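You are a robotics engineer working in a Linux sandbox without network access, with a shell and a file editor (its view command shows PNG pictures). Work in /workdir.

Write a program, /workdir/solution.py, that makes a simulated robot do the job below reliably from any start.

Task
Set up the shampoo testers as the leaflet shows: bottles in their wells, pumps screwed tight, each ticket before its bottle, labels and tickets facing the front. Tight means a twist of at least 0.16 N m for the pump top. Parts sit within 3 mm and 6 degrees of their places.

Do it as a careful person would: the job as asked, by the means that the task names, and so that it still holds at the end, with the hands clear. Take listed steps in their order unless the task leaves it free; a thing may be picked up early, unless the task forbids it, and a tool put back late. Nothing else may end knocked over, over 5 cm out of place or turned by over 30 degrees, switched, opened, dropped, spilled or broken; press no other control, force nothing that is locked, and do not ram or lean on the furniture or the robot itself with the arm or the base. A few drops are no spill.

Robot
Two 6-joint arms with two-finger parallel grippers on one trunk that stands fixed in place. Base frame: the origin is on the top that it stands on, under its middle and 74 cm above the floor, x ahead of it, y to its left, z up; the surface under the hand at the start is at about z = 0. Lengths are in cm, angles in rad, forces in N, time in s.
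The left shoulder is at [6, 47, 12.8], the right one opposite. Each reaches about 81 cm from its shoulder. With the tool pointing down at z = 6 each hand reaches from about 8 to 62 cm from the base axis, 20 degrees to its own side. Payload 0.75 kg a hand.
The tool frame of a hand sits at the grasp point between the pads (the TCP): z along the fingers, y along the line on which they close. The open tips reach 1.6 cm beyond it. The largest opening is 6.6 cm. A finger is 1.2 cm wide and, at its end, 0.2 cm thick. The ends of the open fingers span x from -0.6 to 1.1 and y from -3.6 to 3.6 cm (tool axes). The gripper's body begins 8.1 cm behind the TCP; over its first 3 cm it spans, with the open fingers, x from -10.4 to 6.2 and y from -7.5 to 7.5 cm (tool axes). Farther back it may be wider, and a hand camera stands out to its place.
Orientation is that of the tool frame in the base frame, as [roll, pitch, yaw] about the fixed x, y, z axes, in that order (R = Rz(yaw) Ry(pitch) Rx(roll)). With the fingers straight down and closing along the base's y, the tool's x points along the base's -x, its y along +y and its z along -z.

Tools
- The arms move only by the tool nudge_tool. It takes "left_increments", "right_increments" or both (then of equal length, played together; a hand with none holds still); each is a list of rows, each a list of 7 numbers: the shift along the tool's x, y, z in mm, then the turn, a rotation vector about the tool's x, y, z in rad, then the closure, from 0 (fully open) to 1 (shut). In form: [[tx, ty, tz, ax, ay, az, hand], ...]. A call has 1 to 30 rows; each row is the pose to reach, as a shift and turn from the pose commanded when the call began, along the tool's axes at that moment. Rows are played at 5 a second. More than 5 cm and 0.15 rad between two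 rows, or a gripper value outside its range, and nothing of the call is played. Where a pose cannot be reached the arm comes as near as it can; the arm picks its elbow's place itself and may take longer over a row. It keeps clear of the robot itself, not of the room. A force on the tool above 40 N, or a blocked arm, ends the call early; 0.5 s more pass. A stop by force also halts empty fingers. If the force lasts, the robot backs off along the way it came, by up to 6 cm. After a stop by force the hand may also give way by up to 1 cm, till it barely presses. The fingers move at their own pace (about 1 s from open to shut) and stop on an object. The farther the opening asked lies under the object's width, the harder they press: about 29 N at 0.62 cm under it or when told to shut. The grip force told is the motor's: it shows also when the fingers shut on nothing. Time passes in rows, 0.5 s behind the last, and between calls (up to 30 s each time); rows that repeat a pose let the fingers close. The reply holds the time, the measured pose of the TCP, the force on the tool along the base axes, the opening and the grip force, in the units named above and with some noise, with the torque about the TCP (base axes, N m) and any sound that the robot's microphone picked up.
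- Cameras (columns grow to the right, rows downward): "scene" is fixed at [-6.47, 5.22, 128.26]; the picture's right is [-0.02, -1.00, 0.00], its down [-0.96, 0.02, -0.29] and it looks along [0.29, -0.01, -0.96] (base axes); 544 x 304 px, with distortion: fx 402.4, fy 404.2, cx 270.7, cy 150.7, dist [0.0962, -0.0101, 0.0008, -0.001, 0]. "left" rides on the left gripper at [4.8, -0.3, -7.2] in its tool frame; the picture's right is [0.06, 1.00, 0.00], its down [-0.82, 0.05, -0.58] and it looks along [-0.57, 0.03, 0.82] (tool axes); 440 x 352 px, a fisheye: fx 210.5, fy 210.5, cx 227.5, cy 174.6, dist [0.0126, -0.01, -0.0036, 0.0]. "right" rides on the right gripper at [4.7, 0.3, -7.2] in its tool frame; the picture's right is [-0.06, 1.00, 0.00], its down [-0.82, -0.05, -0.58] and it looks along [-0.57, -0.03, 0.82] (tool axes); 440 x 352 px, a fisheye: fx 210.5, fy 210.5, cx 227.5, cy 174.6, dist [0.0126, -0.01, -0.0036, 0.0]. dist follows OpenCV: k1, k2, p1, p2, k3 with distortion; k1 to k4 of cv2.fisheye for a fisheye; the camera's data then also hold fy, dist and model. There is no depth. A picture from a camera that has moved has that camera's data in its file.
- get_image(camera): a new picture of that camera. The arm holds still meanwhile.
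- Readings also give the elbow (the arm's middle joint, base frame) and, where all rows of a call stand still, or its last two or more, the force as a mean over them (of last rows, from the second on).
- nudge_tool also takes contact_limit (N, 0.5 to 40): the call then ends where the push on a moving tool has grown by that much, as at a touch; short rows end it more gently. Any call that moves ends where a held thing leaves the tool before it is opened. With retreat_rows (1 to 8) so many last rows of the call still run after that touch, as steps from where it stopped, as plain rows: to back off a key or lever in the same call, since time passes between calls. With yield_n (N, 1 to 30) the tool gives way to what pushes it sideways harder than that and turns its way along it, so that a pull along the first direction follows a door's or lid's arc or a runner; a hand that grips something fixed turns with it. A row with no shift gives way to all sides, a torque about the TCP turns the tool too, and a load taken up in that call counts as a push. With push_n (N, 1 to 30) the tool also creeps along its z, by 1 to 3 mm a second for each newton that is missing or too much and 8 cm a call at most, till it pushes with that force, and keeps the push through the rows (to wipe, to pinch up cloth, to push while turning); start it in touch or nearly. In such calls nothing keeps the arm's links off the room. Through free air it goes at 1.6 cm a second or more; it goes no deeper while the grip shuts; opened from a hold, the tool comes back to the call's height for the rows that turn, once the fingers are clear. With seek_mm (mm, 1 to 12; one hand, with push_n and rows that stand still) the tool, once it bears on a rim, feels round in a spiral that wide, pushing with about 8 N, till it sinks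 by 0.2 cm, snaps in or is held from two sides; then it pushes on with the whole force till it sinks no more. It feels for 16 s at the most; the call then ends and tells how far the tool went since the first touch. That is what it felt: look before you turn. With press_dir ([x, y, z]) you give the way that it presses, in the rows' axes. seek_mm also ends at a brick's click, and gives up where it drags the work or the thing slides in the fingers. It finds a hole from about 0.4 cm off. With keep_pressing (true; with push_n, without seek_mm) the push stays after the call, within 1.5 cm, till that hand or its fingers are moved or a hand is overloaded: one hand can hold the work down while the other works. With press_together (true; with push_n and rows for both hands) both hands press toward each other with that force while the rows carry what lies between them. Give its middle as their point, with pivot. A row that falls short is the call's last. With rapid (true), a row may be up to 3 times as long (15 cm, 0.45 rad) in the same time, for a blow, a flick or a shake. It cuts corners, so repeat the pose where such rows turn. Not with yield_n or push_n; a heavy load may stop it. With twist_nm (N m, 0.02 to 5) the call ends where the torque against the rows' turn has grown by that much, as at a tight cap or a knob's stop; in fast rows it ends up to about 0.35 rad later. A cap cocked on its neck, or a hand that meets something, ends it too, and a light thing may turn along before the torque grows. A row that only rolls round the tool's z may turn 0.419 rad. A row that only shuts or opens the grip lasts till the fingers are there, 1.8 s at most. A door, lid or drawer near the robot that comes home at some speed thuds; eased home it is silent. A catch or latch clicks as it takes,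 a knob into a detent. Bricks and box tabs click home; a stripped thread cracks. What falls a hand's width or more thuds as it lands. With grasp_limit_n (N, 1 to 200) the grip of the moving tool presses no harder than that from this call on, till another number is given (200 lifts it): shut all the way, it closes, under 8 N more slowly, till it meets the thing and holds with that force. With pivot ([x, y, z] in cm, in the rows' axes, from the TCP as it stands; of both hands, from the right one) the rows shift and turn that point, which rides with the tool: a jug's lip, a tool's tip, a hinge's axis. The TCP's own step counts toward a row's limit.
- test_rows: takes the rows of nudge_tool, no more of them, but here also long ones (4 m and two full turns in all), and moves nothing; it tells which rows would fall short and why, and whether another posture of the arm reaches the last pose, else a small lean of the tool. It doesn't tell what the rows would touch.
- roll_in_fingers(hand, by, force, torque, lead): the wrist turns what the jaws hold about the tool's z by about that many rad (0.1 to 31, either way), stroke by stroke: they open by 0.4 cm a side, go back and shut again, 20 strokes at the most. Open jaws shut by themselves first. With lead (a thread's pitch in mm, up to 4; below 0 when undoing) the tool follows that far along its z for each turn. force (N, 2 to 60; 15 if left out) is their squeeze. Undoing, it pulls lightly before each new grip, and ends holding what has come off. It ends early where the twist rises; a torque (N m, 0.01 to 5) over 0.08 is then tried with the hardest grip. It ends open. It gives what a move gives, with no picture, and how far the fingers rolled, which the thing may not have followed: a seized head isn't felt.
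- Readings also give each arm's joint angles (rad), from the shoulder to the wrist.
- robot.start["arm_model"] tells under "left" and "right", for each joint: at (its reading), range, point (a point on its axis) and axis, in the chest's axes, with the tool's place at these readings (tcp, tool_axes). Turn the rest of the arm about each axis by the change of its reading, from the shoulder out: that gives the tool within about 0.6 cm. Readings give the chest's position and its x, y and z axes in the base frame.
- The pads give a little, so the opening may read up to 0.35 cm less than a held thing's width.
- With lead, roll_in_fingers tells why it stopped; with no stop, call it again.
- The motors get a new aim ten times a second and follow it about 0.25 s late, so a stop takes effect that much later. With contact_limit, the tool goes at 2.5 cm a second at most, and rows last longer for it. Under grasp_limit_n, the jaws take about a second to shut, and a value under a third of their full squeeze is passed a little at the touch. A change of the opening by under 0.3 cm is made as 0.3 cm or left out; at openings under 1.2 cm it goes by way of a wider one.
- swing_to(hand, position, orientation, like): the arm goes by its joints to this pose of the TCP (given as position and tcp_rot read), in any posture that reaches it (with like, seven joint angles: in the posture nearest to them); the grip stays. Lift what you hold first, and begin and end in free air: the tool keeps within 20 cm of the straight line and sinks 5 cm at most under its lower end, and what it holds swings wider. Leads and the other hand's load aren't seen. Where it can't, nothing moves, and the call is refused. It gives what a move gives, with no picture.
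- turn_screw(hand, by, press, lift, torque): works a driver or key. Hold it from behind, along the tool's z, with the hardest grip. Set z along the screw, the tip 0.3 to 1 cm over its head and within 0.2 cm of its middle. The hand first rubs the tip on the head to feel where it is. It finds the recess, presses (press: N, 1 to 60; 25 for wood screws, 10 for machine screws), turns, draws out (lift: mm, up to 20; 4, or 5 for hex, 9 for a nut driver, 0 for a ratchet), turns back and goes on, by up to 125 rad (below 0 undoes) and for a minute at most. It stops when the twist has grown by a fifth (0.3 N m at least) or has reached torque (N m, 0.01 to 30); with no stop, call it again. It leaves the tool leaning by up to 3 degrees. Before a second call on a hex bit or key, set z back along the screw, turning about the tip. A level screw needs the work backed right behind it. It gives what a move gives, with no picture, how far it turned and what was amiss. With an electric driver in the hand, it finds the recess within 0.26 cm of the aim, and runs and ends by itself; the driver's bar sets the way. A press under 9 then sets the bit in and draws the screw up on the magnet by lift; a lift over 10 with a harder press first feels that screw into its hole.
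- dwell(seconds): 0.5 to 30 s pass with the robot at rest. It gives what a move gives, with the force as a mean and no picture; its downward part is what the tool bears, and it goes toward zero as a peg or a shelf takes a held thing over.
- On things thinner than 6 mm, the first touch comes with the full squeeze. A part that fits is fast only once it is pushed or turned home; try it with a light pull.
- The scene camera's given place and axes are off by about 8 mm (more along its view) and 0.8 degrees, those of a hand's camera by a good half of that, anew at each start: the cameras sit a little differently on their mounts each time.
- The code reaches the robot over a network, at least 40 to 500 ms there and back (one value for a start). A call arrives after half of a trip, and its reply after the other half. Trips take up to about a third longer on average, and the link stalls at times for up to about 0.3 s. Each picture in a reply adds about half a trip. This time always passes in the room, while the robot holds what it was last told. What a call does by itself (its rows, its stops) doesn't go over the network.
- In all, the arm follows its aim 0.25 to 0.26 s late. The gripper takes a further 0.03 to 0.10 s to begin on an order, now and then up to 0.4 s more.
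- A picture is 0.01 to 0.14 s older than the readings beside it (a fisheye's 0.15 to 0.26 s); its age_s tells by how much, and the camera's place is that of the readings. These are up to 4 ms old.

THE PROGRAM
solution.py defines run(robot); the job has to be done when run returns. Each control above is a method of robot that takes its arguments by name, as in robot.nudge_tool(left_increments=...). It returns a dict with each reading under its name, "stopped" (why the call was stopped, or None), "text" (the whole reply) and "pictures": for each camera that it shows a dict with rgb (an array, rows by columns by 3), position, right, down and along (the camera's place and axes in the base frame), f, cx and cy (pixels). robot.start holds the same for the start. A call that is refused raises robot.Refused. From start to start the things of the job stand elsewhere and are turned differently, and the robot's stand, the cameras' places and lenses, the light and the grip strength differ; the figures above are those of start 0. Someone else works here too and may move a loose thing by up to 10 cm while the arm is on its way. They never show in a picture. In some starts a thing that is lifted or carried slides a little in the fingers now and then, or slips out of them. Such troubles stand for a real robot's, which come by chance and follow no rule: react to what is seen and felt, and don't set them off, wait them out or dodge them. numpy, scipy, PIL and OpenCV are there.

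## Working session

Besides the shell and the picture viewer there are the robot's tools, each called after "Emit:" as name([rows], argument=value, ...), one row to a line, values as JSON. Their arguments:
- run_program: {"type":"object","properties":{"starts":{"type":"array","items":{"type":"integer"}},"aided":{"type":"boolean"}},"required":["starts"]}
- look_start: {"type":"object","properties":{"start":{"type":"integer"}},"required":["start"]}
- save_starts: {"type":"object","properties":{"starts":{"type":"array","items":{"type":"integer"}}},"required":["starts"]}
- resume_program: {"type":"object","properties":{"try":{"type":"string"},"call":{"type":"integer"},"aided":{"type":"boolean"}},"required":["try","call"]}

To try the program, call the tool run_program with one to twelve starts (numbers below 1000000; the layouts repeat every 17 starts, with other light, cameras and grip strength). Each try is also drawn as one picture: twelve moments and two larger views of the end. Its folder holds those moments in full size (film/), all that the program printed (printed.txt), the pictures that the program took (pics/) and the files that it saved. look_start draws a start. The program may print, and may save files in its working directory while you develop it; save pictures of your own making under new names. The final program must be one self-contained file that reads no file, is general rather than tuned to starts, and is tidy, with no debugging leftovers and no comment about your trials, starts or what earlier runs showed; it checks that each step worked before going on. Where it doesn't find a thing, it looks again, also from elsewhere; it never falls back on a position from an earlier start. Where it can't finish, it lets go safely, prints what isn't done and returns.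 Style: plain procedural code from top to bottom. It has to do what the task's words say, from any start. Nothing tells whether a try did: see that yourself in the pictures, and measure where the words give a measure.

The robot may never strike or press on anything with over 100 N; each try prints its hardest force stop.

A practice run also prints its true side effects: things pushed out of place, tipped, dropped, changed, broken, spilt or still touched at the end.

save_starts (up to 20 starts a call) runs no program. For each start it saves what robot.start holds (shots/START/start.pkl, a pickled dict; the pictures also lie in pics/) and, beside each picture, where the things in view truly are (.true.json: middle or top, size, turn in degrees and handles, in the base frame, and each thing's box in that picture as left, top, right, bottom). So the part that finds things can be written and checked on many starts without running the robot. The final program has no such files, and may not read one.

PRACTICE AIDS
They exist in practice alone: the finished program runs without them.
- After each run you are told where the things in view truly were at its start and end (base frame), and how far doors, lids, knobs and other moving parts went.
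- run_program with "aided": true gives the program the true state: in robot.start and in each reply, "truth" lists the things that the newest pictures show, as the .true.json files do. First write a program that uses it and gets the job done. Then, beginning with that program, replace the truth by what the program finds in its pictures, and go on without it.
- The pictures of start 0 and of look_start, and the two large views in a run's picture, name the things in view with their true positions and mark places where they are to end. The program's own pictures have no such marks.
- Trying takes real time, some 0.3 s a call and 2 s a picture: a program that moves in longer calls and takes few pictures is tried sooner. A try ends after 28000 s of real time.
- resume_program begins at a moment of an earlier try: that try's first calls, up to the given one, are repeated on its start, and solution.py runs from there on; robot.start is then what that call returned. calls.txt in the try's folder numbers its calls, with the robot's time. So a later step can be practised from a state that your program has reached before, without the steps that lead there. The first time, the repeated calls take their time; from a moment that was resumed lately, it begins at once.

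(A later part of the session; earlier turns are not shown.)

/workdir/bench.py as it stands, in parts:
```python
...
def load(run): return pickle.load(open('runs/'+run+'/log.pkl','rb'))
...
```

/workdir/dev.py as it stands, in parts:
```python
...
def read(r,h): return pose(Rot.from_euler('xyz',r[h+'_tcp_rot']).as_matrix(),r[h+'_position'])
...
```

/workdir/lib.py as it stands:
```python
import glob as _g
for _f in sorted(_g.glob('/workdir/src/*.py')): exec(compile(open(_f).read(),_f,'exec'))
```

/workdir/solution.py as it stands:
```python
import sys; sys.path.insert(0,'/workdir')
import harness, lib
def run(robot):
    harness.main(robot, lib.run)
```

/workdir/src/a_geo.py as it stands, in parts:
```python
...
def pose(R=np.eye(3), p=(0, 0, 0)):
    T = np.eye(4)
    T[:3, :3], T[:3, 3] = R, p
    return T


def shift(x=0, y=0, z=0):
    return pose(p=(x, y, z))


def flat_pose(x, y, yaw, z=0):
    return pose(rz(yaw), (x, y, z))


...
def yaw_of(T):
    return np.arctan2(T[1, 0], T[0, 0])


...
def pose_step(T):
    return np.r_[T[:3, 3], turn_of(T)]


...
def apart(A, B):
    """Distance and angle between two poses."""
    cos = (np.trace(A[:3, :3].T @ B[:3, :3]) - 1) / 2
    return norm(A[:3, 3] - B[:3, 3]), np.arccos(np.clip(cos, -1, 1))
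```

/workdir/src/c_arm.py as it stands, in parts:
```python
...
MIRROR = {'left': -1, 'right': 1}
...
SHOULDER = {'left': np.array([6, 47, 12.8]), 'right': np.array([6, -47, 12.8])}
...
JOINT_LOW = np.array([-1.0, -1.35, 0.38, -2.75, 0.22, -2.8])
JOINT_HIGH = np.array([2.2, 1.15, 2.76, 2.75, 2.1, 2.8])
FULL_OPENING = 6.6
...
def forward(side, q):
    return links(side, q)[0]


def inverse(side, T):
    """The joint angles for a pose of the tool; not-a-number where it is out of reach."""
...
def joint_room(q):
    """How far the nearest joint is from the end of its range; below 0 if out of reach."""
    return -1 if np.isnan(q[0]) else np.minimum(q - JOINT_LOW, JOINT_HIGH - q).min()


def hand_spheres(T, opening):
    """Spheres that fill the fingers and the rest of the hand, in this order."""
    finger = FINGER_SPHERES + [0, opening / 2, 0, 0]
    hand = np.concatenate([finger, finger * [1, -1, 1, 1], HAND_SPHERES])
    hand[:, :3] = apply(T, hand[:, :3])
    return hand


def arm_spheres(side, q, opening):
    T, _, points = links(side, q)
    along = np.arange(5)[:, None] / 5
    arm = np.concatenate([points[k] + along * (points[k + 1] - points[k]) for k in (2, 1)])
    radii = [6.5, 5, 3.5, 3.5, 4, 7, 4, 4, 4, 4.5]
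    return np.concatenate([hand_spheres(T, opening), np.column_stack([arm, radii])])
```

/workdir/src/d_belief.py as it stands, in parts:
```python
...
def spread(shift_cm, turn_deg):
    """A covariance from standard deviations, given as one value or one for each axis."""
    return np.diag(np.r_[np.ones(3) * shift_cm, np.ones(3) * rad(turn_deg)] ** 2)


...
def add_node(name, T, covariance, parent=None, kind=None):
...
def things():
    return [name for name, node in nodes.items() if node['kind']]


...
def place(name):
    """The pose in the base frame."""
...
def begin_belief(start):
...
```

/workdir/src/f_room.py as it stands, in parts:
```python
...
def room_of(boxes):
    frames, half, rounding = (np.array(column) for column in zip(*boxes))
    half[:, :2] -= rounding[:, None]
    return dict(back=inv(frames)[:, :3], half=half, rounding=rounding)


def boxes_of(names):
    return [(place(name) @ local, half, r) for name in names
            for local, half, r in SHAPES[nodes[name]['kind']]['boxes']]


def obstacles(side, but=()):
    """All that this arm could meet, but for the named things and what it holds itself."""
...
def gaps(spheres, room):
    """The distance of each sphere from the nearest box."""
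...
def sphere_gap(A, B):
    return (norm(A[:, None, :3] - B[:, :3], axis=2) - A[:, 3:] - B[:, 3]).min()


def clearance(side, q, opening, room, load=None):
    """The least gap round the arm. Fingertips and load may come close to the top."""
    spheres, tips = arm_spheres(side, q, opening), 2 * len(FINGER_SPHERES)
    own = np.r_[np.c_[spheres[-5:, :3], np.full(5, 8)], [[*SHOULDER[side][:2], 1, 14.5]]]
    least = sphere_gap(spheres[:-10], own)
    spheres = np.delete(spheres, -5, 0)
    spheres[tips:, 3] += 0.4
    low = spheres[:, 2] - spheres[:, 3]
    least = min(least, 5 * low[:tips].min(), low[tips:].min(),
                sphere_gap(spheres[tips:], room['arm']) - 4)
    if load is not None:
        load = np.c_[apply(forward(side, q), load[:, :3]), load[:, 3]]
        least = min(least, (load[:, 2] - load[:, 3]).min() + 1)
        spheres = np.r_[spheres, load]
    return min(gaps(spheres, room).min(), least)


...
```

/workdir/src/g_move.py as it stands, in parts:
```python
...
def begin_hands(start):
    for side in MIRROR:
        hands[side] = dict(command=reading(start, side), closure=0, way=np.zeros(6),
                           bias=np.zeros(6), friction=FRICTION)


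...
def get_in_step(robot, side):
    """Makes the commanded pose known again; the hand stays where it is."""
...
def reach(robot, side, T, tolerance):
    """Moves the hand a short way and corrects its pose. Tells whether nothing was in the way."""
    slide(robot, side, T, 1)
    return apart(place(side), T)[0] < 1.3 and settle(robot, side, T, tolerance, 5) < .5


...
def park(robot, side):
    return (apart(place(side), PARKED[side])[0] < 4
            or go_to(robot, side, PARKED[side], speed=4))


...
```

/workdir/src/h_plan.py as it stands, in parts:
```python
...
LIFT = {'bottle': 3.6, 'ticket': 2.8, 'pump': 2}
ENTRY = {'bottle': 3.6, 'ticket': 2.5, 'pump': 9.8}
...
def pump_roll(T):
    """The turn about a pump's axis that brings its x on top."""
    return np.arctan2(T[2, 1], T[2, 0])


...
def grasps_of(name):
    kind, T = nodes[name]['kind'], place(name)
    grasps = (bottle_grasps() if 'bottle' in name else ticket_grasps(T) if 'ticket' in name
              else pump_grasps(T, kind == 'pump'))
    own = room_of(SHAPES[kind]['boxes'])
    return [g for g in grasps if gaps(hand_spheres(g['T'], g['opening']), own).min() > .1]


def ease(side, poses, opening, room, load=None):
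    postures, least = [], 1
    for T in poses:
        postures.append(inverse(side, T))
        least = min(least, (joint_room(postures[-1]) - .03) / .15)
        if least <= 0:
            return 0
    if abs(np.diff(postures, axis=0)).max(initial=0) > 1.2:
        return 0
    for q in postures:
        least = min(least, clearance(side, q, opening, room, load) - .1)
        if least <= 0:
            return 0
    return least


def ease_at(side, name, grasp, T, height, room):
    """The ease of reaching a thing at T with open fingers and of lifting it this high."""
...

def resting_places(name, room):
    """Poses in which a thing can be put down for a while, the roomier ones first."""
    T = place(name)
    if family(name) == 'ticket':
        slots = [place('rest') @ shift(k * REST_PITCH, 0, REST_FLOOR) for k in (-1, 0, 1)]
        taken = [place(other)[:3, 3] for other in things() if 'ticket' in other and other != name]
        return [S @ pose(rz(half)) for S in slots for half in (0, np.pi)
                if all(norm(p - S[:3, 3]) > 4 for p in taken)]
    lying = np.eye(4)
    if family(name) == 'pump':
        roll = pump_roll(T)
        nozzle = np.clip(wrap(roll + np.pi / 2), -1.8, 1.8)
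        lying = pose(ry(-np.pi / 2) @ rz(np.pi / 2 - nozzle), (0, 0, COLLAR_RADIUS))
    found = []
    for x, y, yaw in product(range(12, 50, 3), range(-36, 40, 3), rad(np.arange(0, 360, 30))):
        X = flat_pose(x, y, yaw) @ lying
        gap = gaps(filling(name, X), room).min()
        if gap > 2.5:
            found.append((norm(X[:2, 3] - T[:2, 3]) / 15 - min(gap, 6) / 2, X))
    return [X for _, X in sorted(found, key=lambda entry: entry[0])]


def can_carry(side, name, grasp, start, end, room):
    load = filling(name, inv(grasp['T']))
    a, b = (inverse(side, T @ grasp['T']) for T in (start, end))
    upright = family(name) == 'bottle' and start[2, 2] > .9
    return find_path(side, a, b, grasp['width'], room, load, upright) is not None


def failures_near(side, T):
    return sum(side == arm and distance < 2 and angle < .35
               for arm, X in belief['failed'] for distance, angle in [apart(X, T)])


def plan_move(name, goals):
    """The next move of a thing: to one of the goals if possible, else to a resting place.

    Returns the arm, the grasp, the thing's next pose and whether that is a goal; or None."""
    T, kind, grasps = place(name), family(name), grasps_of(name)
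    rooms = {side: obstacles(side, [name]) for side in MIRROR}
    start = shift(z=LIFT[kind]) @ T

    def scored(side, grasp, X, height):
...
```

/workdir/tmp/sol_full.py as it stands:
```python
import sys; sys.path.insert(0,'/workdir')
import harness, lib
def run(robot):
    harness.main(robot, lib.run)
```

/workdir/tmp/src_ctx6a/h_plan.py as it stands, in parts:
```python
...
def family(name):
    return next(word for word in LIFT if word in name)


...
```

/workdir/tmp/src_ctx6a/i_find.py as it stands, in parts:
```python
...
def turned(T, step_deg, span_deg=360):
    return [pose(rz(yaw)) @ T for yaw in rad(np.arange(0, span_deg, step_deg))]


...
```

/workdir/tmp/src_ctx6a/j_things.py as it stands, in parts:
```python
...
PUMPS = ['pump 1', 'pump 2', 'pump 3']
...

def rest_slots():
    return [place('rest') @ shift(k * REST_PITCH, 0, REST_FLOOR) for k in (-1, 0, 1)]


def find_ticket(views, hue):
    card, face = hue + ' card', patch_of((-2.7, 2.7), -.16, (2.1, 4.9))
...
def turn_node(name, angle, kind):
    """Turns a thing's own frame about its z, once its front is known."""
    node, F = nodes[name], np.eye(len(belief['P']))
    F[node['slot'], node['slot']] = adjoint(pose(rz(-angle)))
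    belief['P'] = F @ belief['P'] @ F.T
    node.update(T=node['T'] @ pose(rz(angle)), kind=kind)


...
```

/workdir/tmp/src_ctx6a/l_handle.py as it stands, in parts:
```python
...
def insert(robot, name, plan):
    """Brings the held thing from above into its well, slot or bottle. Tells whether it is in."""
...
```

```bash
cd /workdir && python - <<'E'
p='src/h_plan.py'; s=open(p).read()
s=s.replace('''        least = min(least, (joint_room(postures[-1]) - .03) / .15)
        if least <= 0:
            return 0
''','''        if joint_room(postures[-1]) <= .04:
            return 0
        least = min(least, (joint_room(postures[-1]) - .03) / .15, (postures[-1][2] - .38) / .35)
''')
old=s[s.index("def plan_move("):]
new='''def distinct(entries, count):
    """The cheapest of the entries (cost, arm, grasp, ...) whose arms or grasps differ clearly."""
    kept = []
    for entry in sorted(entries, key=lambda entry: entry[0]):
        if len(kept) < count and not any(entry[1] == other[1] and alike(entry[2]['T'], other[2]['T'])
                                         for other in kept):
            kept.append(entry)
    return kept


def plan_move(name, support, goals):
    """The next move of a part: to one of its goals on the support if possible, else to a rest.

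    Returns the arm, the grasp, the next support and the pose on it, or None."""
    T, kind, grasps = place(name), family(name), grasps_of(name)
    goals = [place(support) @ goal for goal in goals]
    rooms = {side: obstacles(side, [name]) for side in MIRROR}

    def effort(side, grasp, X, height):
        value = ease_at(side, name, grasp, X, height, rooms[side])
        failures = sum(side == arm and alike(X @ grasp['T'], tool) for arm, tool in belief['failed'])
        return 2 * (1 - value) ** 2 + failures if value else np.inf

    def cheapest(options, under, height, final):
        for cost, side, grasp, X in sorted(options, key=lambda option: option[0])[:20]:
            if can_carry(side, name, grasp, shift(z=LIFT[kind]) @ T, shift(z=height) @ X, rooms[side]):
                return dict(cost=cost, side=side, grasp=grasp, start=T, support=under,
                            to=inv(place(under)) @ X, final=final)

    picks, ends, direct, detours = [], [], [], []
    for side, grasp in product(MIRROR, grasps):
        pick = grasp['cost'] + effort(side, grasp, T, LIFT[kind])
        puts = sorted((effort(side, grasp, X, ENTRY[kind]), k)
                      for k, X in enumerate(goals * grasp['final']))
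        puts = [(put, goals[k]) for put, k in puts[:3] if put < np.inf]
        ends += [(grasp['cost'] + put, side, grasp) for put, _ in puts[:1]]
        if pick < np.inf:
            picks.append((pick, side, grasp))
            direct += [(pick + put, side, grasp, X) for put, X in puts]
    best = cheapest(direct, support, ENTRY[kind], True)
    if best and best['cost'] < 1.6 or not picks:
        return best
    picks, ends = distinct(picks, 10), distinct(ends, 24)
    for X in resting_places(name, rooms['left']):
        firsts = [(pick + effort(side, grasp, X, LIFT[kind]), side, grasp) for pick, side, grasp in picks]
        firsts = [first for first in firsts if first[0] < np.inf]
        if firsts:
            second = min([5] + [end + effort(side, grasp, X, LIFT[kind]) for end, side, grasp in ends])
            detours += [(1 + first + second, side, grasp, X) for first, side, grasp in firsts[:2]]
        if sum(detour[0] < picks[0][0] + 4 for detour in detours) >= 40:
            break
    detour = cheapest(detours, 'rest' if kind == 'ticket' else None, LIFT[kind], False)
    return min(filter(None, [best, detour]), key=lambda plan: plan['cost'], default=None)
'''
s=s.replace(old,new)
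old=s[s.index("def failures_near("):s.index("def distinct(")]
s=s.replace(old,'''def alike(A, B):
    distance, angle = apart(A, B)
    return distance < 1.5 and angle < .2


''')
s=s.replace("slots = [place('rest') @ shift(k * REST_PITCH, 0, REST_FLOOR) for k in (-1, 0, 1)]\n        taken","taken").replace("for S in slots for half","for S in rest_slots() for half")
s=s.replace("def resting_places(",'''def rest_slots():
    return [place('rest') @ shift(k * REST_PITCH, 0, REST_FLOOR) for k in (-1, 0, 1)]


def resting_places(''')
open(p,'w').write(s)
p='src/j_things.py'; s=open(p).read()
s=s.replace('''def rest_slots():
    return [place('rest') @ shift(k * REST_PITCH, 0, REST_FLOOR) for k in (-1, 0, 1)]


''','')
open(p,'w').write(s)
E
cat > p1.py <<'E'
"""offline planner test on the found beliefs"""
import lib,sys
from dbg import *
def restore(st):
    a,b,V,tr=pickle.load(open(f'tmp/found{st}.pkl','rb')); nodes.clear(); nodes.update(a); belief.clear(); belief.update(b,failed=[])
    for s in MIRROR: nodes[s+' arm']['offsets']*=0
    for n in things():
        if 'pump' in n and nodes[n]['kind']!='pump': turn_node(n,pump_roll(place(n))+np.pi/2-rad(107),'pump')
        elif 'bottle' in n or 'ticket' in n: nodes[n]['kind']=n
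    return V,tr
def brief(x):
    if x is None: return 'NONE'
    G=x['grasp']['T']; return f"{x['side'][0]}{np.degrees(np.arccos(-G[2,2])):.0f}w{x['grasp']['width']:.1f}c{x['cost']:.1f}"+('' if x['final'] else '>')
def follow(name,support,goals,early=False):
    out=[]
    for _ in range(4):
        plan=plan_move(name,support,goals)
        if early and plan and plan['final']: break
        out.append(brief(plan))
        if not plan: break
        add_node(name,plan['to'],spread(.1,1),plan['support'],nodes[name]['kind'])
        if plan['final']: break
    return ''.join(out) or '-'
if __name__=='__main__':
  for st in eval(sys.argv[1]):
    restore(st); t=time.time(); out=[]
    for k,p in enumerate(PUMPS): out.append(follow(p,'stand',turned(shift((k-1)*9.5,WELL_Y,WELL_FLOOR+SEATED),15),True))
    out.append('B')
    for k,h in enumerate(HUES): out.append(follow(h+' bottle','stand',[shift((k-1)*9.5,WELL_Y,WELL_FLOOR)]))
    out.append('P')
    for h,p in zip(HUES,PUMPS): out.append(follow(p,h+' bottle',turned(shift(z=SEATED),15)))
    out.append('T')
    for k,h in enumerate(HUES): out.append(follow(h+' ticket','stand',[shift((k-1)*9.5,SLOT_Y,SLOT_FLOOR)]))
    print(st-17,' '.join(out),round(time.time()-t),flush=True)
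E
export OMP_NUM_THREADS=1; time (python p1.py "range(17,25)" > tmp/o1.txt 2>&1 & python p1.py "range(25,33)" > tmp/o2.txt 2>&1; wait; cat tmp/o1.txt tmp/o2.txt)
```

```text
0 - r84w0.9c2.3> - B l0w4.3c0.0 l15w4.3c0.1 l0w4.3c1.6>r45w4.3c0.6 P r80w3.1c1.5 r80w3.1c1.4 r80w3.1c1.5 T l40w0.3c0.8 r0w0.3c1.3 r25w0.3c0.3 22
1 r100w3.1c1.3> - - B l15w4.3c0.1 l0w4.3c0.0 l0w4.3c0.0 P r80w3.1c1.4 r80w3.1c1.8 l70w3.1c1.8 T l0w0.3c6.0>l0w0.3c6.0>l0w0.3c6.0>l0w0.3c6.0> l0w0.3c1.3 l25w0.3c0.3 23
2 - - r112w0.4c3.0> B l0w4.3c0.0 l0w4.3c0.0 l15w4.3c0.1 P l80w3.1c1.4 r80w3.1c1.4 r80w3.1c1.4 T l25w0.3c1.1 l0w0.3c1.3 l0w0.3c1.3 20
3 - - - B l0w4.3c0.0 l0w4.3c0.0 l15w4.3c0.1 P r70w3.1c2.3 l80w3.1c3.3>l80w3.1c2.0 r60w3.1c3.9 T l25w0.3c0.3 r0w0.3c1.3 l25w0.3c0.3 75
4 - - r109w0.9c2.4> B l0w4.3c0.0 l0w4.3c0.0 l15w4.3c0.1 P r70w3.1c2.3 l80w3.1c1.7 r70w3.1c1.7 T l40w0.3c1.1 l25w0.3c1.1 r25w0.3c0.3 23
5 r91w0.4c2.6> - - B l0w4.3c0.0 l0w4.3c0.0 l15w4.3c0.1 P r80w3.1c1.7 r80w3.1c1.4 r70w3.1c2.4 T l25w0.3c0.3 l25w0.3c0.3 r25w0.3c0.6 18
6 r110w3.1c1.7> - - B l0w4.3c0.0 l0w4.3c0.0 l0w4.3c0.0 P r70w3.1c2.1 r70w3.1c3.1 r80w3.1c2.5 T l25w0.3c0.3 l25w0.3c0.3 r25w0.3c0.3 22
7 - r100w3.1c1.8> - B l0w4.3c0.0 l0w4.3c0.0 l0w4.3c0.0 P l70w3.1c1.9 r70w3.1c2.1 r70w3.1c2.0 T l25w0.3c0.3 l0w0.3c1.3 l25w0.3c0.4 23
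8 r111w0.9c2.7> - r89w0.4c3.2> B l0w4.3c0.0 l0w4.3c0.0 l15w4.3c0.1 P r70w3.1c2.1 r80w3.1c1.4 r80w3.1c1.4 T l40w0.3c0.8 l0w0.3c1.3 r25w0.3c0.3 42
9 r101w0.4c4.6> - - B l0w4.3c0.0 l0w4.3c0.0 NONE P r80w3.1c2.6>l80w3.1c1.6 r70w3.1c2.3 l90w3.1c3.7>l60w3.1c2.5 T l25w0.3c0.4 r40w0.3c0.8 l0w0.3c0.0 33
10 r90w3.1c1.4> - - B l0w4.3c0.0 l0w4.3c0.0 l0w4.3c0.0 P l80w3.1c1.3 r70w3.1c2.1 l70w3.1c2.2 T l0w0.3c1.3 l0w0.3c1.3 l0w0.3c1.3 22
11 - - - B l0w4.3c0.0 l0w4.3c0.0 l0w4.3c1.4 P r120w3.1c4.0>r70w3.1c2.1 r91w0.4c4.9>r80w3.1c1.7 r80w3.1c2.0 T l40w0.3c0.8 l0w0.3c1.3 l0w0.3c1.3 26
12 l120w3.1c2.0> - r71w0.4c2.9> B l0w4.3c0.0 l15w4.3c0.1 r45w4.3c0.6 P r60w3.1c1.9 r70w3.1c1.6 r80w3.1c1.3 T l40w0.3c0.8 r0w0.3c1.3 r25w0.3c0.3 24
13 r114w0.4c2.9> r115w0.9c2.4> r90w3.1c4.6> B l0w4.3c0.0 l0w4.3c0.0 l15w4.3c0.1 P r70w3.1c2.1 r80w3.1c1.4 l70w3.1c1.7 T l40w0.3c0.9 l0w0.3c1.3 r25w0.3c0.4 32
14 r90w0.9c2.6> r95w0.4c2.6> - B l0w4.3c0.0 l15w4.3c0.1 r45w4.3c0.6 P r80w3.1c1.4 r80w3.1c1.4 r80w3.1c1.4 T l0w0.3c1.3 r0w0.3c1.3 r25w0.3c0.3 24
15 - - - B l0w4.3c0.0 l0w4.3c0.0 r45w4.3c1.5 P r80w3.1c2.7 l100w3.1c4.0>l70w3.1c2.1 r70w3.1c2.0 T l40w0.3c0.8 r12w0.3c1.6 r25w0.3c0.3 19
real	3m45.386s
user	7m22.572s
sys	0m1.698s
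```

```bash
cd /workdir && cat runs/037*/solution.py; cat > /tmp/r3.py <<'E'
import sys; sys.path.insert(0,'/workdir')
from p1 import *
for st in range(17,33):
    V,tr=restore(st); print(st-17,[(round(norm(place(h+' bottle')[:2,3]-[6,47]),1)) for h in HUES],[round(norm(place(p)[:2,3]-[6,-47]),1) for p in PUMPS])
E
python /tmp/r3.py
```

```text
import sys; sys.path.insert(0,'/workdir')
import lib, pickle, time
from lib import *
def run(robot):
    begin_belief(robot.start); begin_hands(robot.start); belief['clutter']=UNSEEN_ROOM
    for side in MIRROR: get_in_step(robot,side); park(robot,side)
    print(robot.start['arm_model']['right'])
    rng=np.random.default_rng(1); out=[]; side='right'; t0=time.time()
    q0=inverse(side,hands[side]['command']); room=room_of(ROBOT_BOXES); room['arm']=obstacles.__globals__['arm_spheres']('left',inverse('left',PARKED['left']),6.6)[-14:]
    first=[np.array([1.66,-.52,2.85,-.86,.57,-1.23]),np.array([1.71,-.5,2.81,-.86,.62,-1.12])]
    while len(out)<700 and time.time()-t0<500:
        q=first.pop(0) if first else rng.uniform(JOINT_LOW,JOINT_HIGH)
        if len(out)>1 and len(out)%2: q[2]=rng.uniform(2.4,2.95)
        T=forward(side,q)
        if not (1<T[2,3]<35 and T[2,2]<.1 and T[0,3]>3 and abs(q[3])<2) or clearance(side,q,4,room)<.2: continue
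        path=np.linspace(q0,q,29)[1:]
        steps=[pose_step(inv(hands[side]['command'])@forward(side,p)) for p in path]
        try: r=robot.test_rows(right_increments=[[*(10*s[:3]).tolist(),*s[3:].tolist(),0] for s in steps]); text=r['text']
        except robot.Refused as e: text='REFUSED '+str(e)
        out.append((q,text))
        if len(out)<6: print(q.round(2),text[:500])
    pickle.dump((q0,out),open('/workdir/tmp/reach.pkl','wb')); print(len(out),time.time()-t0)
    print('\n'*1500)
0 [np.float64(39.0), np.float64(43.3), np.float64(29.1)] [np.float64(34.1), np.float64(37.7), np.float64(51.5)]
1 [np.float64(33.0), np.float64(40.4), np.float64(19.8)] [np.float64(47.7), np.float64(26.9), np.float64(35.0)]
2 [np.float64(34.5), np.float64(41.8), np.float64(27.0)] [np.float64(57.4), np.float64(29.1), np.float64(43.0)]
3 [np.float64(48.1), np.float64(40.0), np.float64(33.9)] [np.float64(51.3), np.float64(63.8), np.float64(23.5)]
4 [np.float64(31.4), np.float64(41.7), np.float64(23.9)] [np.float64(46.8), np.float64(36.1), np.float64(32.2)]
5 [np.float64(32.1), np.float64(36.5), np.float64(21.5)] [np.float64(17.7), np.float64(40.9), np.float64(24.2)]
6 [np.float64(31.4), np.float64(44.1), np.float64(19.9)] [np.float64(47.7), np.float64(56.4), np.float64(48.6)]
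7 [np.float64(30.7), np.float64(44.2), np.float64(19.1)] [np.float64(78.3), np.float64(41.3), np.float64(41.2)]
8 [np.float64(29.4), np.float64(41.2), np.float64(23.3)] [np.float64(35.5), np.float64(47.5), np.float64(47.7)]
9 [np.float64(22.7), np.float64(38.2), np.float64(14.0)] [np.float64(54.0), np.float64(48.7), np.float64(62.4)]
10 [np.float64(30.7), np.float64(41.4), np.float64(20.9)] [np.float64(57.2), np.float64(47.3), np.float64(52.0)]
11 [np.float64(33.5), np.float64(40.2), np.float64(15.5)] [np.float64(33.0), np.float64(53.8), np.float64(44.2)]
12 [np.float64(36.1), np.float64(47.5), np.float64(35.9)] [np.float64(65.0), np.float64(33.1), np.float64(23.2)]
13 [np.float64(34.7), np.float64(42.2), np.float64(21.8)] [np.float64(37.4), np.float64(58.6), np.float64(33.9)]
14 [np.float64(37.6), np.float64(49.3), np.float64(32.4)] [np.float64(46.8), np.float64(26.4), np.float64(32.0)]
15 [np.float64(35.0), np.float64(48.1), np.float64(26.0)] [np.float64(19.5), np.float64(60.0), np.float64(27.6)]
```

```bash
cd /workdir && cat > solution.py <<'E'
import sys; sys.path.insert(0,'/workdir')
import lib, pickle, time
from lib import *
def run(robot):
    begin_belief(robot.start); begin_hands(robot.start); belief['clutter']=UNSEEN_ROOM
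    for side in MIRROR: get_in_step(robot,side); park(robot,side)
    rng=np.random.default_rng(int(1000*robot.start['left_position'][0])); out=[]; t0=time.time()
    while len(out)<900 and time.time()-t0<420:
        side=('left','right')[len(out)%2]; q0=inverse(side,hands[side]['command'])
        r,a=rng.uniform(10,26),MIRROR[side]*rng.uniform(-.5,1.7)
        T=pose(rz(rng.uniform(-np.pi,np.pi))@ry(np.pi-rad(60)*rng.uniform()**.8)@rz(rng.uniform(-np.pi,np.pi)),[6+r*np.cos(a),SHOULDER[side][1]+r*np.sin(a),rng.uniform(2,18)])
        q=inverse(side,T)
        if np.isnan(q[0]) or q[2]>2.95 or q[4]>2.1 or q[4]<.22 or abs(q[5])>2.8 or abs(q[3])>2 or abs(q[0]-.6)>1.6: continue
        S=hand_spheres(T,6.6)
        if (S[:,2]-S[:,3]).min()<0 or gaps(S,room_of(ROBOT_BOXES)).min()<-1: continue
        path=np.linspace(q0,q,29)[1:]
        steps=[pose_step(inv(hands[side]['command'])@forward(side,p)) for p in path]
        try: r=robot.test_rows(**{side+'_increments':[[*(10*s[:3]).tolist(),*s[3:].tolist(),0] for s in steps]}); text=r['text']
        except robot.Refused as e: text='REFUSED '+str(e)
        out.append((side,q,text))
    pickle.dump(out,open('reach2.pkl','wb')); print(len(out),time.time()-t0)
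    print('\n'*1500)
E
```

```text
(no output)
```

Emit:
run_program(starts=[17,18])

```text
start 17: the program ran to its end; ended at 198 s after 904 calls; force stops 0; side effects: none; picture: runs/038_start17/film.png
truly, at the start (base frame, cm): tester stand middle [40.1, -0.7, 1.7], turned -93.0 degrees; wild fig tester middle [33.3, 19.0, 5.3], turned -68.0 degrees; wild fig ticket middle [28.6, -0.1, 3.1], turned -93.0 degrees; olive leaf tester middle [46.2, 30.6, 5.3], turned -146.0 degrees; olive leaf ticket middle [28.2, -7.5, 3.1], turned -93.0 degrees; almond tester middle [23.0, 23.1, 5.3], turned 60.0 degrees; almond ticket middle [29.1, 7.4, 3.1], turned -93.0 degrees; pump top middle [23.0, 3.6, 1.3], turned -50.0 degrees; pump top middle [22.5, -19.7, 1.3], turned -175.0 degrees; pump top middle [29.2, -15.6, 0.8], turned 51.0 degrees; ticket rest middle [28.6, -0.1, 1.1], turned -93.0 degrees; pump holder middle [39.7, -24.3, 4.9], turned -93.0 degrees; leaflet middle [61.2, 10.6, 13.3], turned -92.0 degrees; lane divider middle [36.5, 42.0, 5.9], turned 0.0 degrees; divider rest middle [36.5, 42.0, 1.5], turned 0.0 degrees
truly, at the end (base frame, cm): tester stand middle [40.1, -0.7, 1.7], turned -93.0 degrees; wild fig tester middle [33.3, 19.0, 5.3], turned -68.0 degrees; wild fig ticket middle [28.6, -0.1, 3.1], turned -93.0 degrees; olive leaf tester middle [46.2, 30.6, 5.3], turned -146.0 degrees; olive leaf ticket middle [28.2, -7.5, 3.1], turned -93.0 degrees; almond tester middle [23.0, 23.1, 5.3], turned 60.0 degrees; almond ticket middle [29.1, 7.4, 3.1], turned -93.0 degrees; pump top middle [23.0, 3.6, 1.3], turned -50.0 degrees; pump top middle [22.5, -19.7, 1.3], turned -175.0 degrees; pump top middle [29.2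, -15.6, 0.8], turned 51.0 degrees; new bud box middle [28.0, 53.2, 3.8], turned 86.0 degrees; lane divider middle [36.5, 42.0, 5.9], turned 0.0 degrees; new bud box middle [36.8, 53.2, 3.8], turned -93.0 degrees; divider rest middle [36.5, 42.0, 1.5], turned 0.0 degrees; new bud box middle [45.6, 53.2, 3.8], turned -82.0 degrees; pump holder middle [39.7, -24.3, 4.9], turned -93.0 degrees
900 185.28489327430725

start 18: the program ran to its end; ended at 213 s after 904 calls; force stops 0; side effects: none; picture: runs/038_start18/film.png
truly, at the start (base frame, cm): tester stand middle [40.1, 8.1, 1.7], turned 77.0 degrees; wild fig tester middle [34.6, 30.2, 5.3], turned 113.0 degrees; wild fig ticket middle [20.1, 13.1, 3.1], turned -63.0 degrees; olive leaf tester middle [44.0, 33.2, 5.3], turned -127.0 degrees; olive leaf ticket middle [23.5, 6.4, 3.1], turned -63.0 degrees; almond tester middle [17.8, 30.8, 5.3], turned 14.0 degrees; almond ticket middle [16.7, 19.8, 3.1], turned -63.0 degrees; pump top middle [13.1, -19.8, 1.3], turned -58.0 degrees; pump top middle [47.2, -19.5, 1.3], turned -93.0 degrees; pump top middle [17.8, -16.6, 1.3], turned -179.0 degrees; pump holder middle [27.8, -18.7, 4.9], turned -85.0 degrees; ticket rest middle [20.1, 13.1, 1.1], turned -63.0 degrees; lane divider middle [36.5, 47.0, 5.9], turned 0.0 degrees; divider rest middle [36.5, 47.0, 1.5], turned 0.0 degrees; leaflet middle [64.7, 12.3, 13.3], turned -93.0 degrees; new bud box middle [36.8, 58.2, 3.8], turned -93.0 degrees
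truly, at the end (base frame, cm): tester stand middle [40.1, 8.1, 1.7], turned 77.0 degrees; wild fig tester middle [34.6, 30.2, 5.3], turned 113.0 degrees; wild fig ticket middle [20.1, 13.1, 3.1], turned -63.0 degrees; olive leaf tester middle [44.0, 33.2, 5.3], turned -127.0 degrees; olive leaf ticket middle [23.5, 6.4, 3.1], turned -63.0 degrees; almond tester middle [17.8, 30.8, 5.3], turned 14.0 degrees; almond ticket middle [16.7, 19.8, 3.1], turned -63.0 degrees; pump top middle [13.1, -19.8, 1.3], turned -58.0 degrees; pump top middle [47.2, -19.5, 1.3], turned -93.0 degrees; pump top middle [17.8, -16.6, 1.3], turned -179.0 degrees; new bud box middle [28.0, 58.2, 3.8], turned 86.0 degrees; lane divider middle [36.5, 47.0, 5.9], turned 0.0 degrees; divider rest middle [36.5, 47.0, 1.5], turned 0.0 degrees; new bud box middle [36.8, 58.2, 3.8], turned -93.0 degrees; pump holder middle [27.8, -18.7, 4.9], turned -85.0 degrees; new bud box middle [45.6, 58.2, 3.8], turned -82.0 degrees
900 198.2949833869934
```

```bash
cd /workdir && cp tmp/sol_full.py solution.py && cat > /tmp/r4.py <<'E'
import pickle,sys,re,collections
sys.path.insert(0,'/workdir')
from lib import *
np.set_printoptions(linewidth=200,suppress=True,precision=2)
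D=sum((pickle.load(open(f'runs/038_start{s}/reach2.pkl','rb')) for s in (17,18)),[])+[('right',q,t) for q,t in pickle.load(open('tmp/reach.pkl','rb'))[1]]
R=[]
for side,q,t in D:
    bad='no clear posture' in t or "meet the robot" in t
    if not(bad or t.startswith('every')): continue
    R.append((side,q,bad,'meet the robot' in t))
print(len(D),len(R),sum(r[2] for r in R),sum(r[3] for r in R))
Q=np.array([r[1] for r in R]); bad=np.array([r[2] for r in R]); meet=np.array([r[3] for r in R])
for lo in np.arange(2.0,2.95,.05):
    m=(Q[:,2]>=lo)&(Q[:,2]<lo+.05); print(f'{lo:.2f}',m.sum(),bad[m].sum(),meet[m].sum(),end=' | ')
print()
# features: per-sphere distances to base axis segment, upper arm
F=[]
for side,q,*_ in R:
    S=arm_spheres(side,q,6.6); H=S[:-10]; sh=SHOULDER[side]
    base=norm(H[:,:3]-[sh[0],sh[1],1],axis=1)-H[:,3]
    up=(norm(H[:,None,:3]-S[-5:,:3],axis=2)-H[:,3:]).min(1)
    F.append([base[:32].min(),base[32:].min(),up[:32].min(),up[32:].min(),q[2],q[1]])
F=np.array(F); pickle.dump((R,F),open('tmp/reach3.pkl','wb'))
best=[]
for a,b,c,d,e in product(np.arange(8,17,1),np.arange(10,19,1),np.arange(3,13,1.5),np.arange(3,12,1),(2.7,2.75,2.8,2.95)):
    ok=(F[:,0]>a)&(F[:,1]>b)&(F[:,2]>c)&(F[:,3]>d)&(F[:,4]<e)&(F[:,5]>-1.3)
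    best.append(((ok&bad).sum()*8+(~ok&~bad).sum(),(ok&bad).sum(),(~ok&~bad).sum(),a,b,c,d,e))
print(np.array(sorted(best)[:8]),(~bad).sum())
E
python /tmp/r4.py
```

```text
2500 2300 386 362
2.00 41 0 0 | 2.05 62 0 0 | 2.10 71 0 0 | 2.15 74 0 0 | 2.20 114 0 0 | 2.25 100 1 1 | 2.30 100 0 0 | 2.35 157 11 10 | 2.40 165 19 19 | 2.45 172 10 10 | 2.50 164 35 35 | 2.55 160 25 25 | 2.60 142 31 31 | 2.65 128 47 45 | 2.70 108 39 34 | 2.75 96 55 52 | 2.80 109 50 45 | 2.85 57 29 25 | 2.90 49 34 30 | 2.95 0 0 0 | 
[[253.     1.   245.    14.    14.     6.     6.     2.95]
 [253.     2.   237.    14.    14.     6.     5.     2.95]
 [257.     5.   217.    14.    13.     6.     5.     2.95]
 [258.    12.   162.    13.    14.     6.     5.     2.95]
 [259.    11.   171.    13.    14.     6.     6.     2.95]
 [260.     4.   228.    14.    13.     6.     6.     2.95]
 [265.    16.   137.    13.    13.     6.     5.     2.95]
 [268.     3.   244.    14.    14.     3.     6.     2.95]] 1914
```

```bash
cd /workdir && cat > /tmp/r5.py <<'E'
import pickle,sys
sys.path.insert(0,'/workdir')
from lib import *
from scipy.optimize import differential_evolution as de
np.set_printoptions(linewidth=200,suppress=True,precision=2)
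R,F=pickle.load(open('tmp/reach3.pkl','rb')); keep=F[:,5]>-1.3; R=[r for r,k in zip(R,keep) if k]; F=F[keep]
bad=np.array([r[2] for r in R])
H=np.array([arm_spheres(s,q,6.6)[:-10]-[*SHOULDER[s][:2],0,0] for s,q,*_ in R]); 
for k,r in enumerate(R): H[k,:,1]*=MIRROR[r[0]]
up=F[:,2:4]
def cyl(r,h,x=0,y=0):
    a=np.hypot(H[...,0]-x,H[...,1]-y)-r; z=H[...,2]-h
    return np.hypot(np.maximum(a,0),np.maximum(z,0))+np.minimum(np.maximum(a,z),0)-H[...,3]
def box(hx,hy,h,rr,x=0,y=0):
    X,Y=abs(H[...,0]-x)-hx+rr,abs(H[...,1]-y)-hy+rr; a=np.hypot(np.maximum(X,0),np.maximum(Y,0))+np.minimum(np.maximum(X,Y),0)-rr; z=H[...,2]-h
    return np.hypot(np.maximum(a,0),np.maximum(z,0))+np.minimum(np.maximum(a,z),0)-H[...,3]
def cost(g): 
    s=1/(1+np.exp(-g/.15)); return 5*s[bad].sum()+(1-s[~bad]).sum()
def g1(p): 
    d=box(*p[:6]); return np.minimum.reduce([d[:,:32].min(1)-p[6],d[:,32:].min(1)-p[7],up[:,0]-p[8],up[:,1]-p[9]])
r=de(lambda p:cost(g1(p)),[(5,16),(5,16),(0,14),(0,5),(-4,4),(-4,4),(0,5),(0,5),(2,10),(2,10)],maxiter=60,popsize=8,seed=0,tol=0,polish=False); g=g1(r.x); print(r.x,((g>0)&bad).sum(),((g<=0)&~bad).sum())
def g2(p): 
    d=cyl(*p[:2]); return np.minimum.reduce([d[:,:32].min(1)-p[2],d[:,32:].min(1)-p[3],up[:,0]-p[4],up[:,1]-p[5]])
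r=de(lambda p:cost(g2(p)),[(3,16),(0,14),(0,9),(0,9),(2,10),(2,10)],maxiter=40,popsize=8,seed=0,tol=0,polish=False); g=g2(r.x); print(r.x,((g>0)&bad).sum(),((g<=0)&~bad).sum())
E
time python /tmp/r5.py
```

```text
[ 8.7  11.45  5.98  4.87 -0.42 -3.21  3.32  2.52  5.68  6.29] 8 85
[8.57 4.64 4.54 3.95 5.77 6.17] 6 90
real	0m22.698s
user	0m20.318s
sys	0m2.546s
```

```bash
cd /workdir && python - <<'E'
p='src/f_room.py'; s=open(p).read()
s=s.replace('''    own = np.r_[np.c_[spheres[-5:, :3], np.full(5, 8)], [[*SHOULDER[side][:2], 1, 14.5]]]
    least = sphere_gap(spheres[:-10], own)
''','''    least = min(gaps(spheres[:-10], OWN_BASE[side]).min() - 4.3,
                sphere_gap(spheres[:-10], spheres[-5:] * [1, 1, 1, 0]) - 6.2)
''')
s=s.replace('''def boxes_of(names):''','''OWN_BASE = {side: room_of([(shift(*SHOULDER[side][:2]), [8.6, 8.6, 4.6], 8.6)]) for side in MIRROR}


def boxes_of(names):''')
open(p,'w').write(s)
p='src/c_arm.py'; s=open(p).read()
s=s.replace("[2.2, 1.15, 2.76,","[2.2, 1.15, 2.9,")
open(p,'w').write(s)
E
cat > /tmp/r3.py <<'E'
import sys; sys.path.insert(0,'/workdir')
from p1 import *
restore(26); print(follow('almond bottle','stand',[shift(9.5,WELL_Y,WELL_FLOOR)]))
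restore(28); print(follow('almond bottle','stand',[shift(9.5,WELL_Y,WELL_FLOOR)]))
restore(18)
for k,h in enumerate(HUES): add_node(h+' bottle',shift((k-1)*9.5,WELL_Y,WELL_FLOOR),spread(.1,1),'stand',h+' bottle')
for yaw in (0,90,180):
  for h,p in zip(HUES,PUMPS): add_node(p,flat_pose(0,0,rad(yaw),9.3),spread(.1,1),h+' bottle','pump')
  n='fig ticket'; X=place('stand')@shift(-9.5,SLOT_Y,SLOT_FLOOR); print(X[:3,3])
  for side in MIRROR:
    room=obstacles(side,[n])
    print(side,np.array([ease_at(side,n,g,X,2.5,room) for g in grasps_of(n)]),np.array([inverse(side,X@g['T'])[2] for g in grasps_of(n)]))
for g in grasps_of(n): q=inverse('right',X@g['T']); print(q, clearance('right',q,1.7,room) if q[0]==q[0] else 0)
E
python /tmp/r3.py
```

```text
l0w4.3c0.4
l15w4.3c0.2
[42.18 -2.27  1.6 ]
left [0.   0.   0.   0.   0.39 0.   0.   0.   0.   0.   0.39 0.   0.   0.  ] [ nan  nan 0.48  nan 0.88  nan 1.13  nan 0.48  nan 0.88  nan 1.13  nan]
right [0.   0.   0.   0.39 0.   0.98 0.   0.   0.   0.   0.   0.   0.   0.  ] [0.62 1.04  nan 1.34  nan 1.59  nan 0.62  nan 1.04  nan 1.34  nan 1.59]
[42.18 -2.27  1.6 ]
left [0.   0.   0.   0.   0.27 0.   0.   0.   0.   0.   0.27 0.   0.   0.  ] [ nan  nan 0.48  nan 0.88  nan 1.13  nan 0.48  nan 0.88  nan 1.13  nan]
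right [0.   0.65 0.   1.   0.   0.98 0.   0.   0.   0.65 0.   0.   0.   0.  ] [0.62 1.04  nan 1.34  nan 1.59  nan 0.62  nan 1.04  nan 1.34  nan 1.59]
[42.18 -2.27  1.6 ]
left [0 0 0 0 1 0 0 0 0 0 1 0 0 0] [ nan  nan 0.48  nan 0.88  nan 1.13  nan 0.48  nan 0.88  nan 1.13  nan]
right [0.   0.65 0.   1.   0.   0.98 0.   0.   0.   0.65 0.   0.   0.   0.  ] [0.62 1.04  nan 1.34  nan 1.59  nan 0.62  nan 1.04  nan 1.34  nan 1.59]
[ 0.89  0.92  0.62 -0.    1.6  -0.44] 0.7999999999999936
[ 0.86  0.71  1.04  0.1   1.21 -0.51] 0.7502485453703578
[nan nan nan nan nan nan] 0
[ 0.81  0.57  1.34  0.28  0.87 -0.66] 1.1339584072487976
[nan nan nan nan nan nan] 0
[ 0.76  0.49  1.59  0.71  0.57 -1.08] 1.2717026363215087
[nan nan nan nan nan nan] 0
[ 0.89  0.92  0.62 -0.    1.6   2.7 ] 0.7999999999999865
[nan nan nan nan nan nan] 0
[0.86 0.71 1.04 0.1  1.21 2.64] 0.7502485453703578
[nan nan nan nan nan nan] 0
[0.81 0.57 1.34 0.28 0.87 2.48] -0.4132296467453318
[nan nan nan nan nan nan] 0
[0.76 0.49 1.59 0.71 0.57 2.06] -3.62425511241667
```

```bash
cd /workdir && cat > /tmp/r3.py <<'E'
import sys; sys.path.insert(0,'/workdir')
from p1 import *
restore(18)
for k,h in enumerate(HUES): add_node(h+' bottle',shift((k-1)*9.5,WELL_Y,WELL_FLOOR),spread(.1,1),'stand',h+' bottle')
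for h,p in zip(HUES,PUMPS): add_node(p,flat_pose(0,0,rad(0),9.3),spread(.1,1),h+' bottle','pump')
n='fig ticket'; X=place('stand')@shift(-9.5,SLOT_Y,SLOT_FLOOR)
for Y in [X]+resting_places(n,None):
  print(Y[:3,3],np.degrees(yaw_of(Y)))
  for side in MIRROR:
    room=obstacles(side,[n])
    print(side,np.array([ease_at(side,n,g,Y,2.5,room) for g in grasps_of(n)],float))
print(brief(plan_move(n,'stand',[shift(-9.5,SLOT_Y,SLOT_FLOOR)])))
E
python /tmp/r3.py
```

```text
[42.18 -2.27  1.6 ] 76.39866945057855
left [0.   0.   0.   0.   0.39 0.   0.   0.   0.   0.   0.39 0.   0.   0.  ]
right [0.   0.   0.   0.39 0.   0.98 0.   0.   0.   0.   0.   0.   0.   0.  ]
[19.84 13.17  0.5 ] 116.83793702789461
left [0. 0. 0. 0. 0. 0. 0. 1. 1. 1. 1. 1. 0. 0.]
right [0.   0.   0.   1.   0.   0.55 0.   0.   0.   0.   0.   1.   0.   1.  ]
[19.84 13.17  0.5 ] -63.162062972105396
left [1. 1. 1. 1. 1. 0. 0. 0. 0. 0. 0. 0. 0. 0.]
right [0.   0.   0.   0.   1.   0.   1.   0.   0.   0.   1.   0.   0.55 0.  ]
l25w0.3c1.1
```

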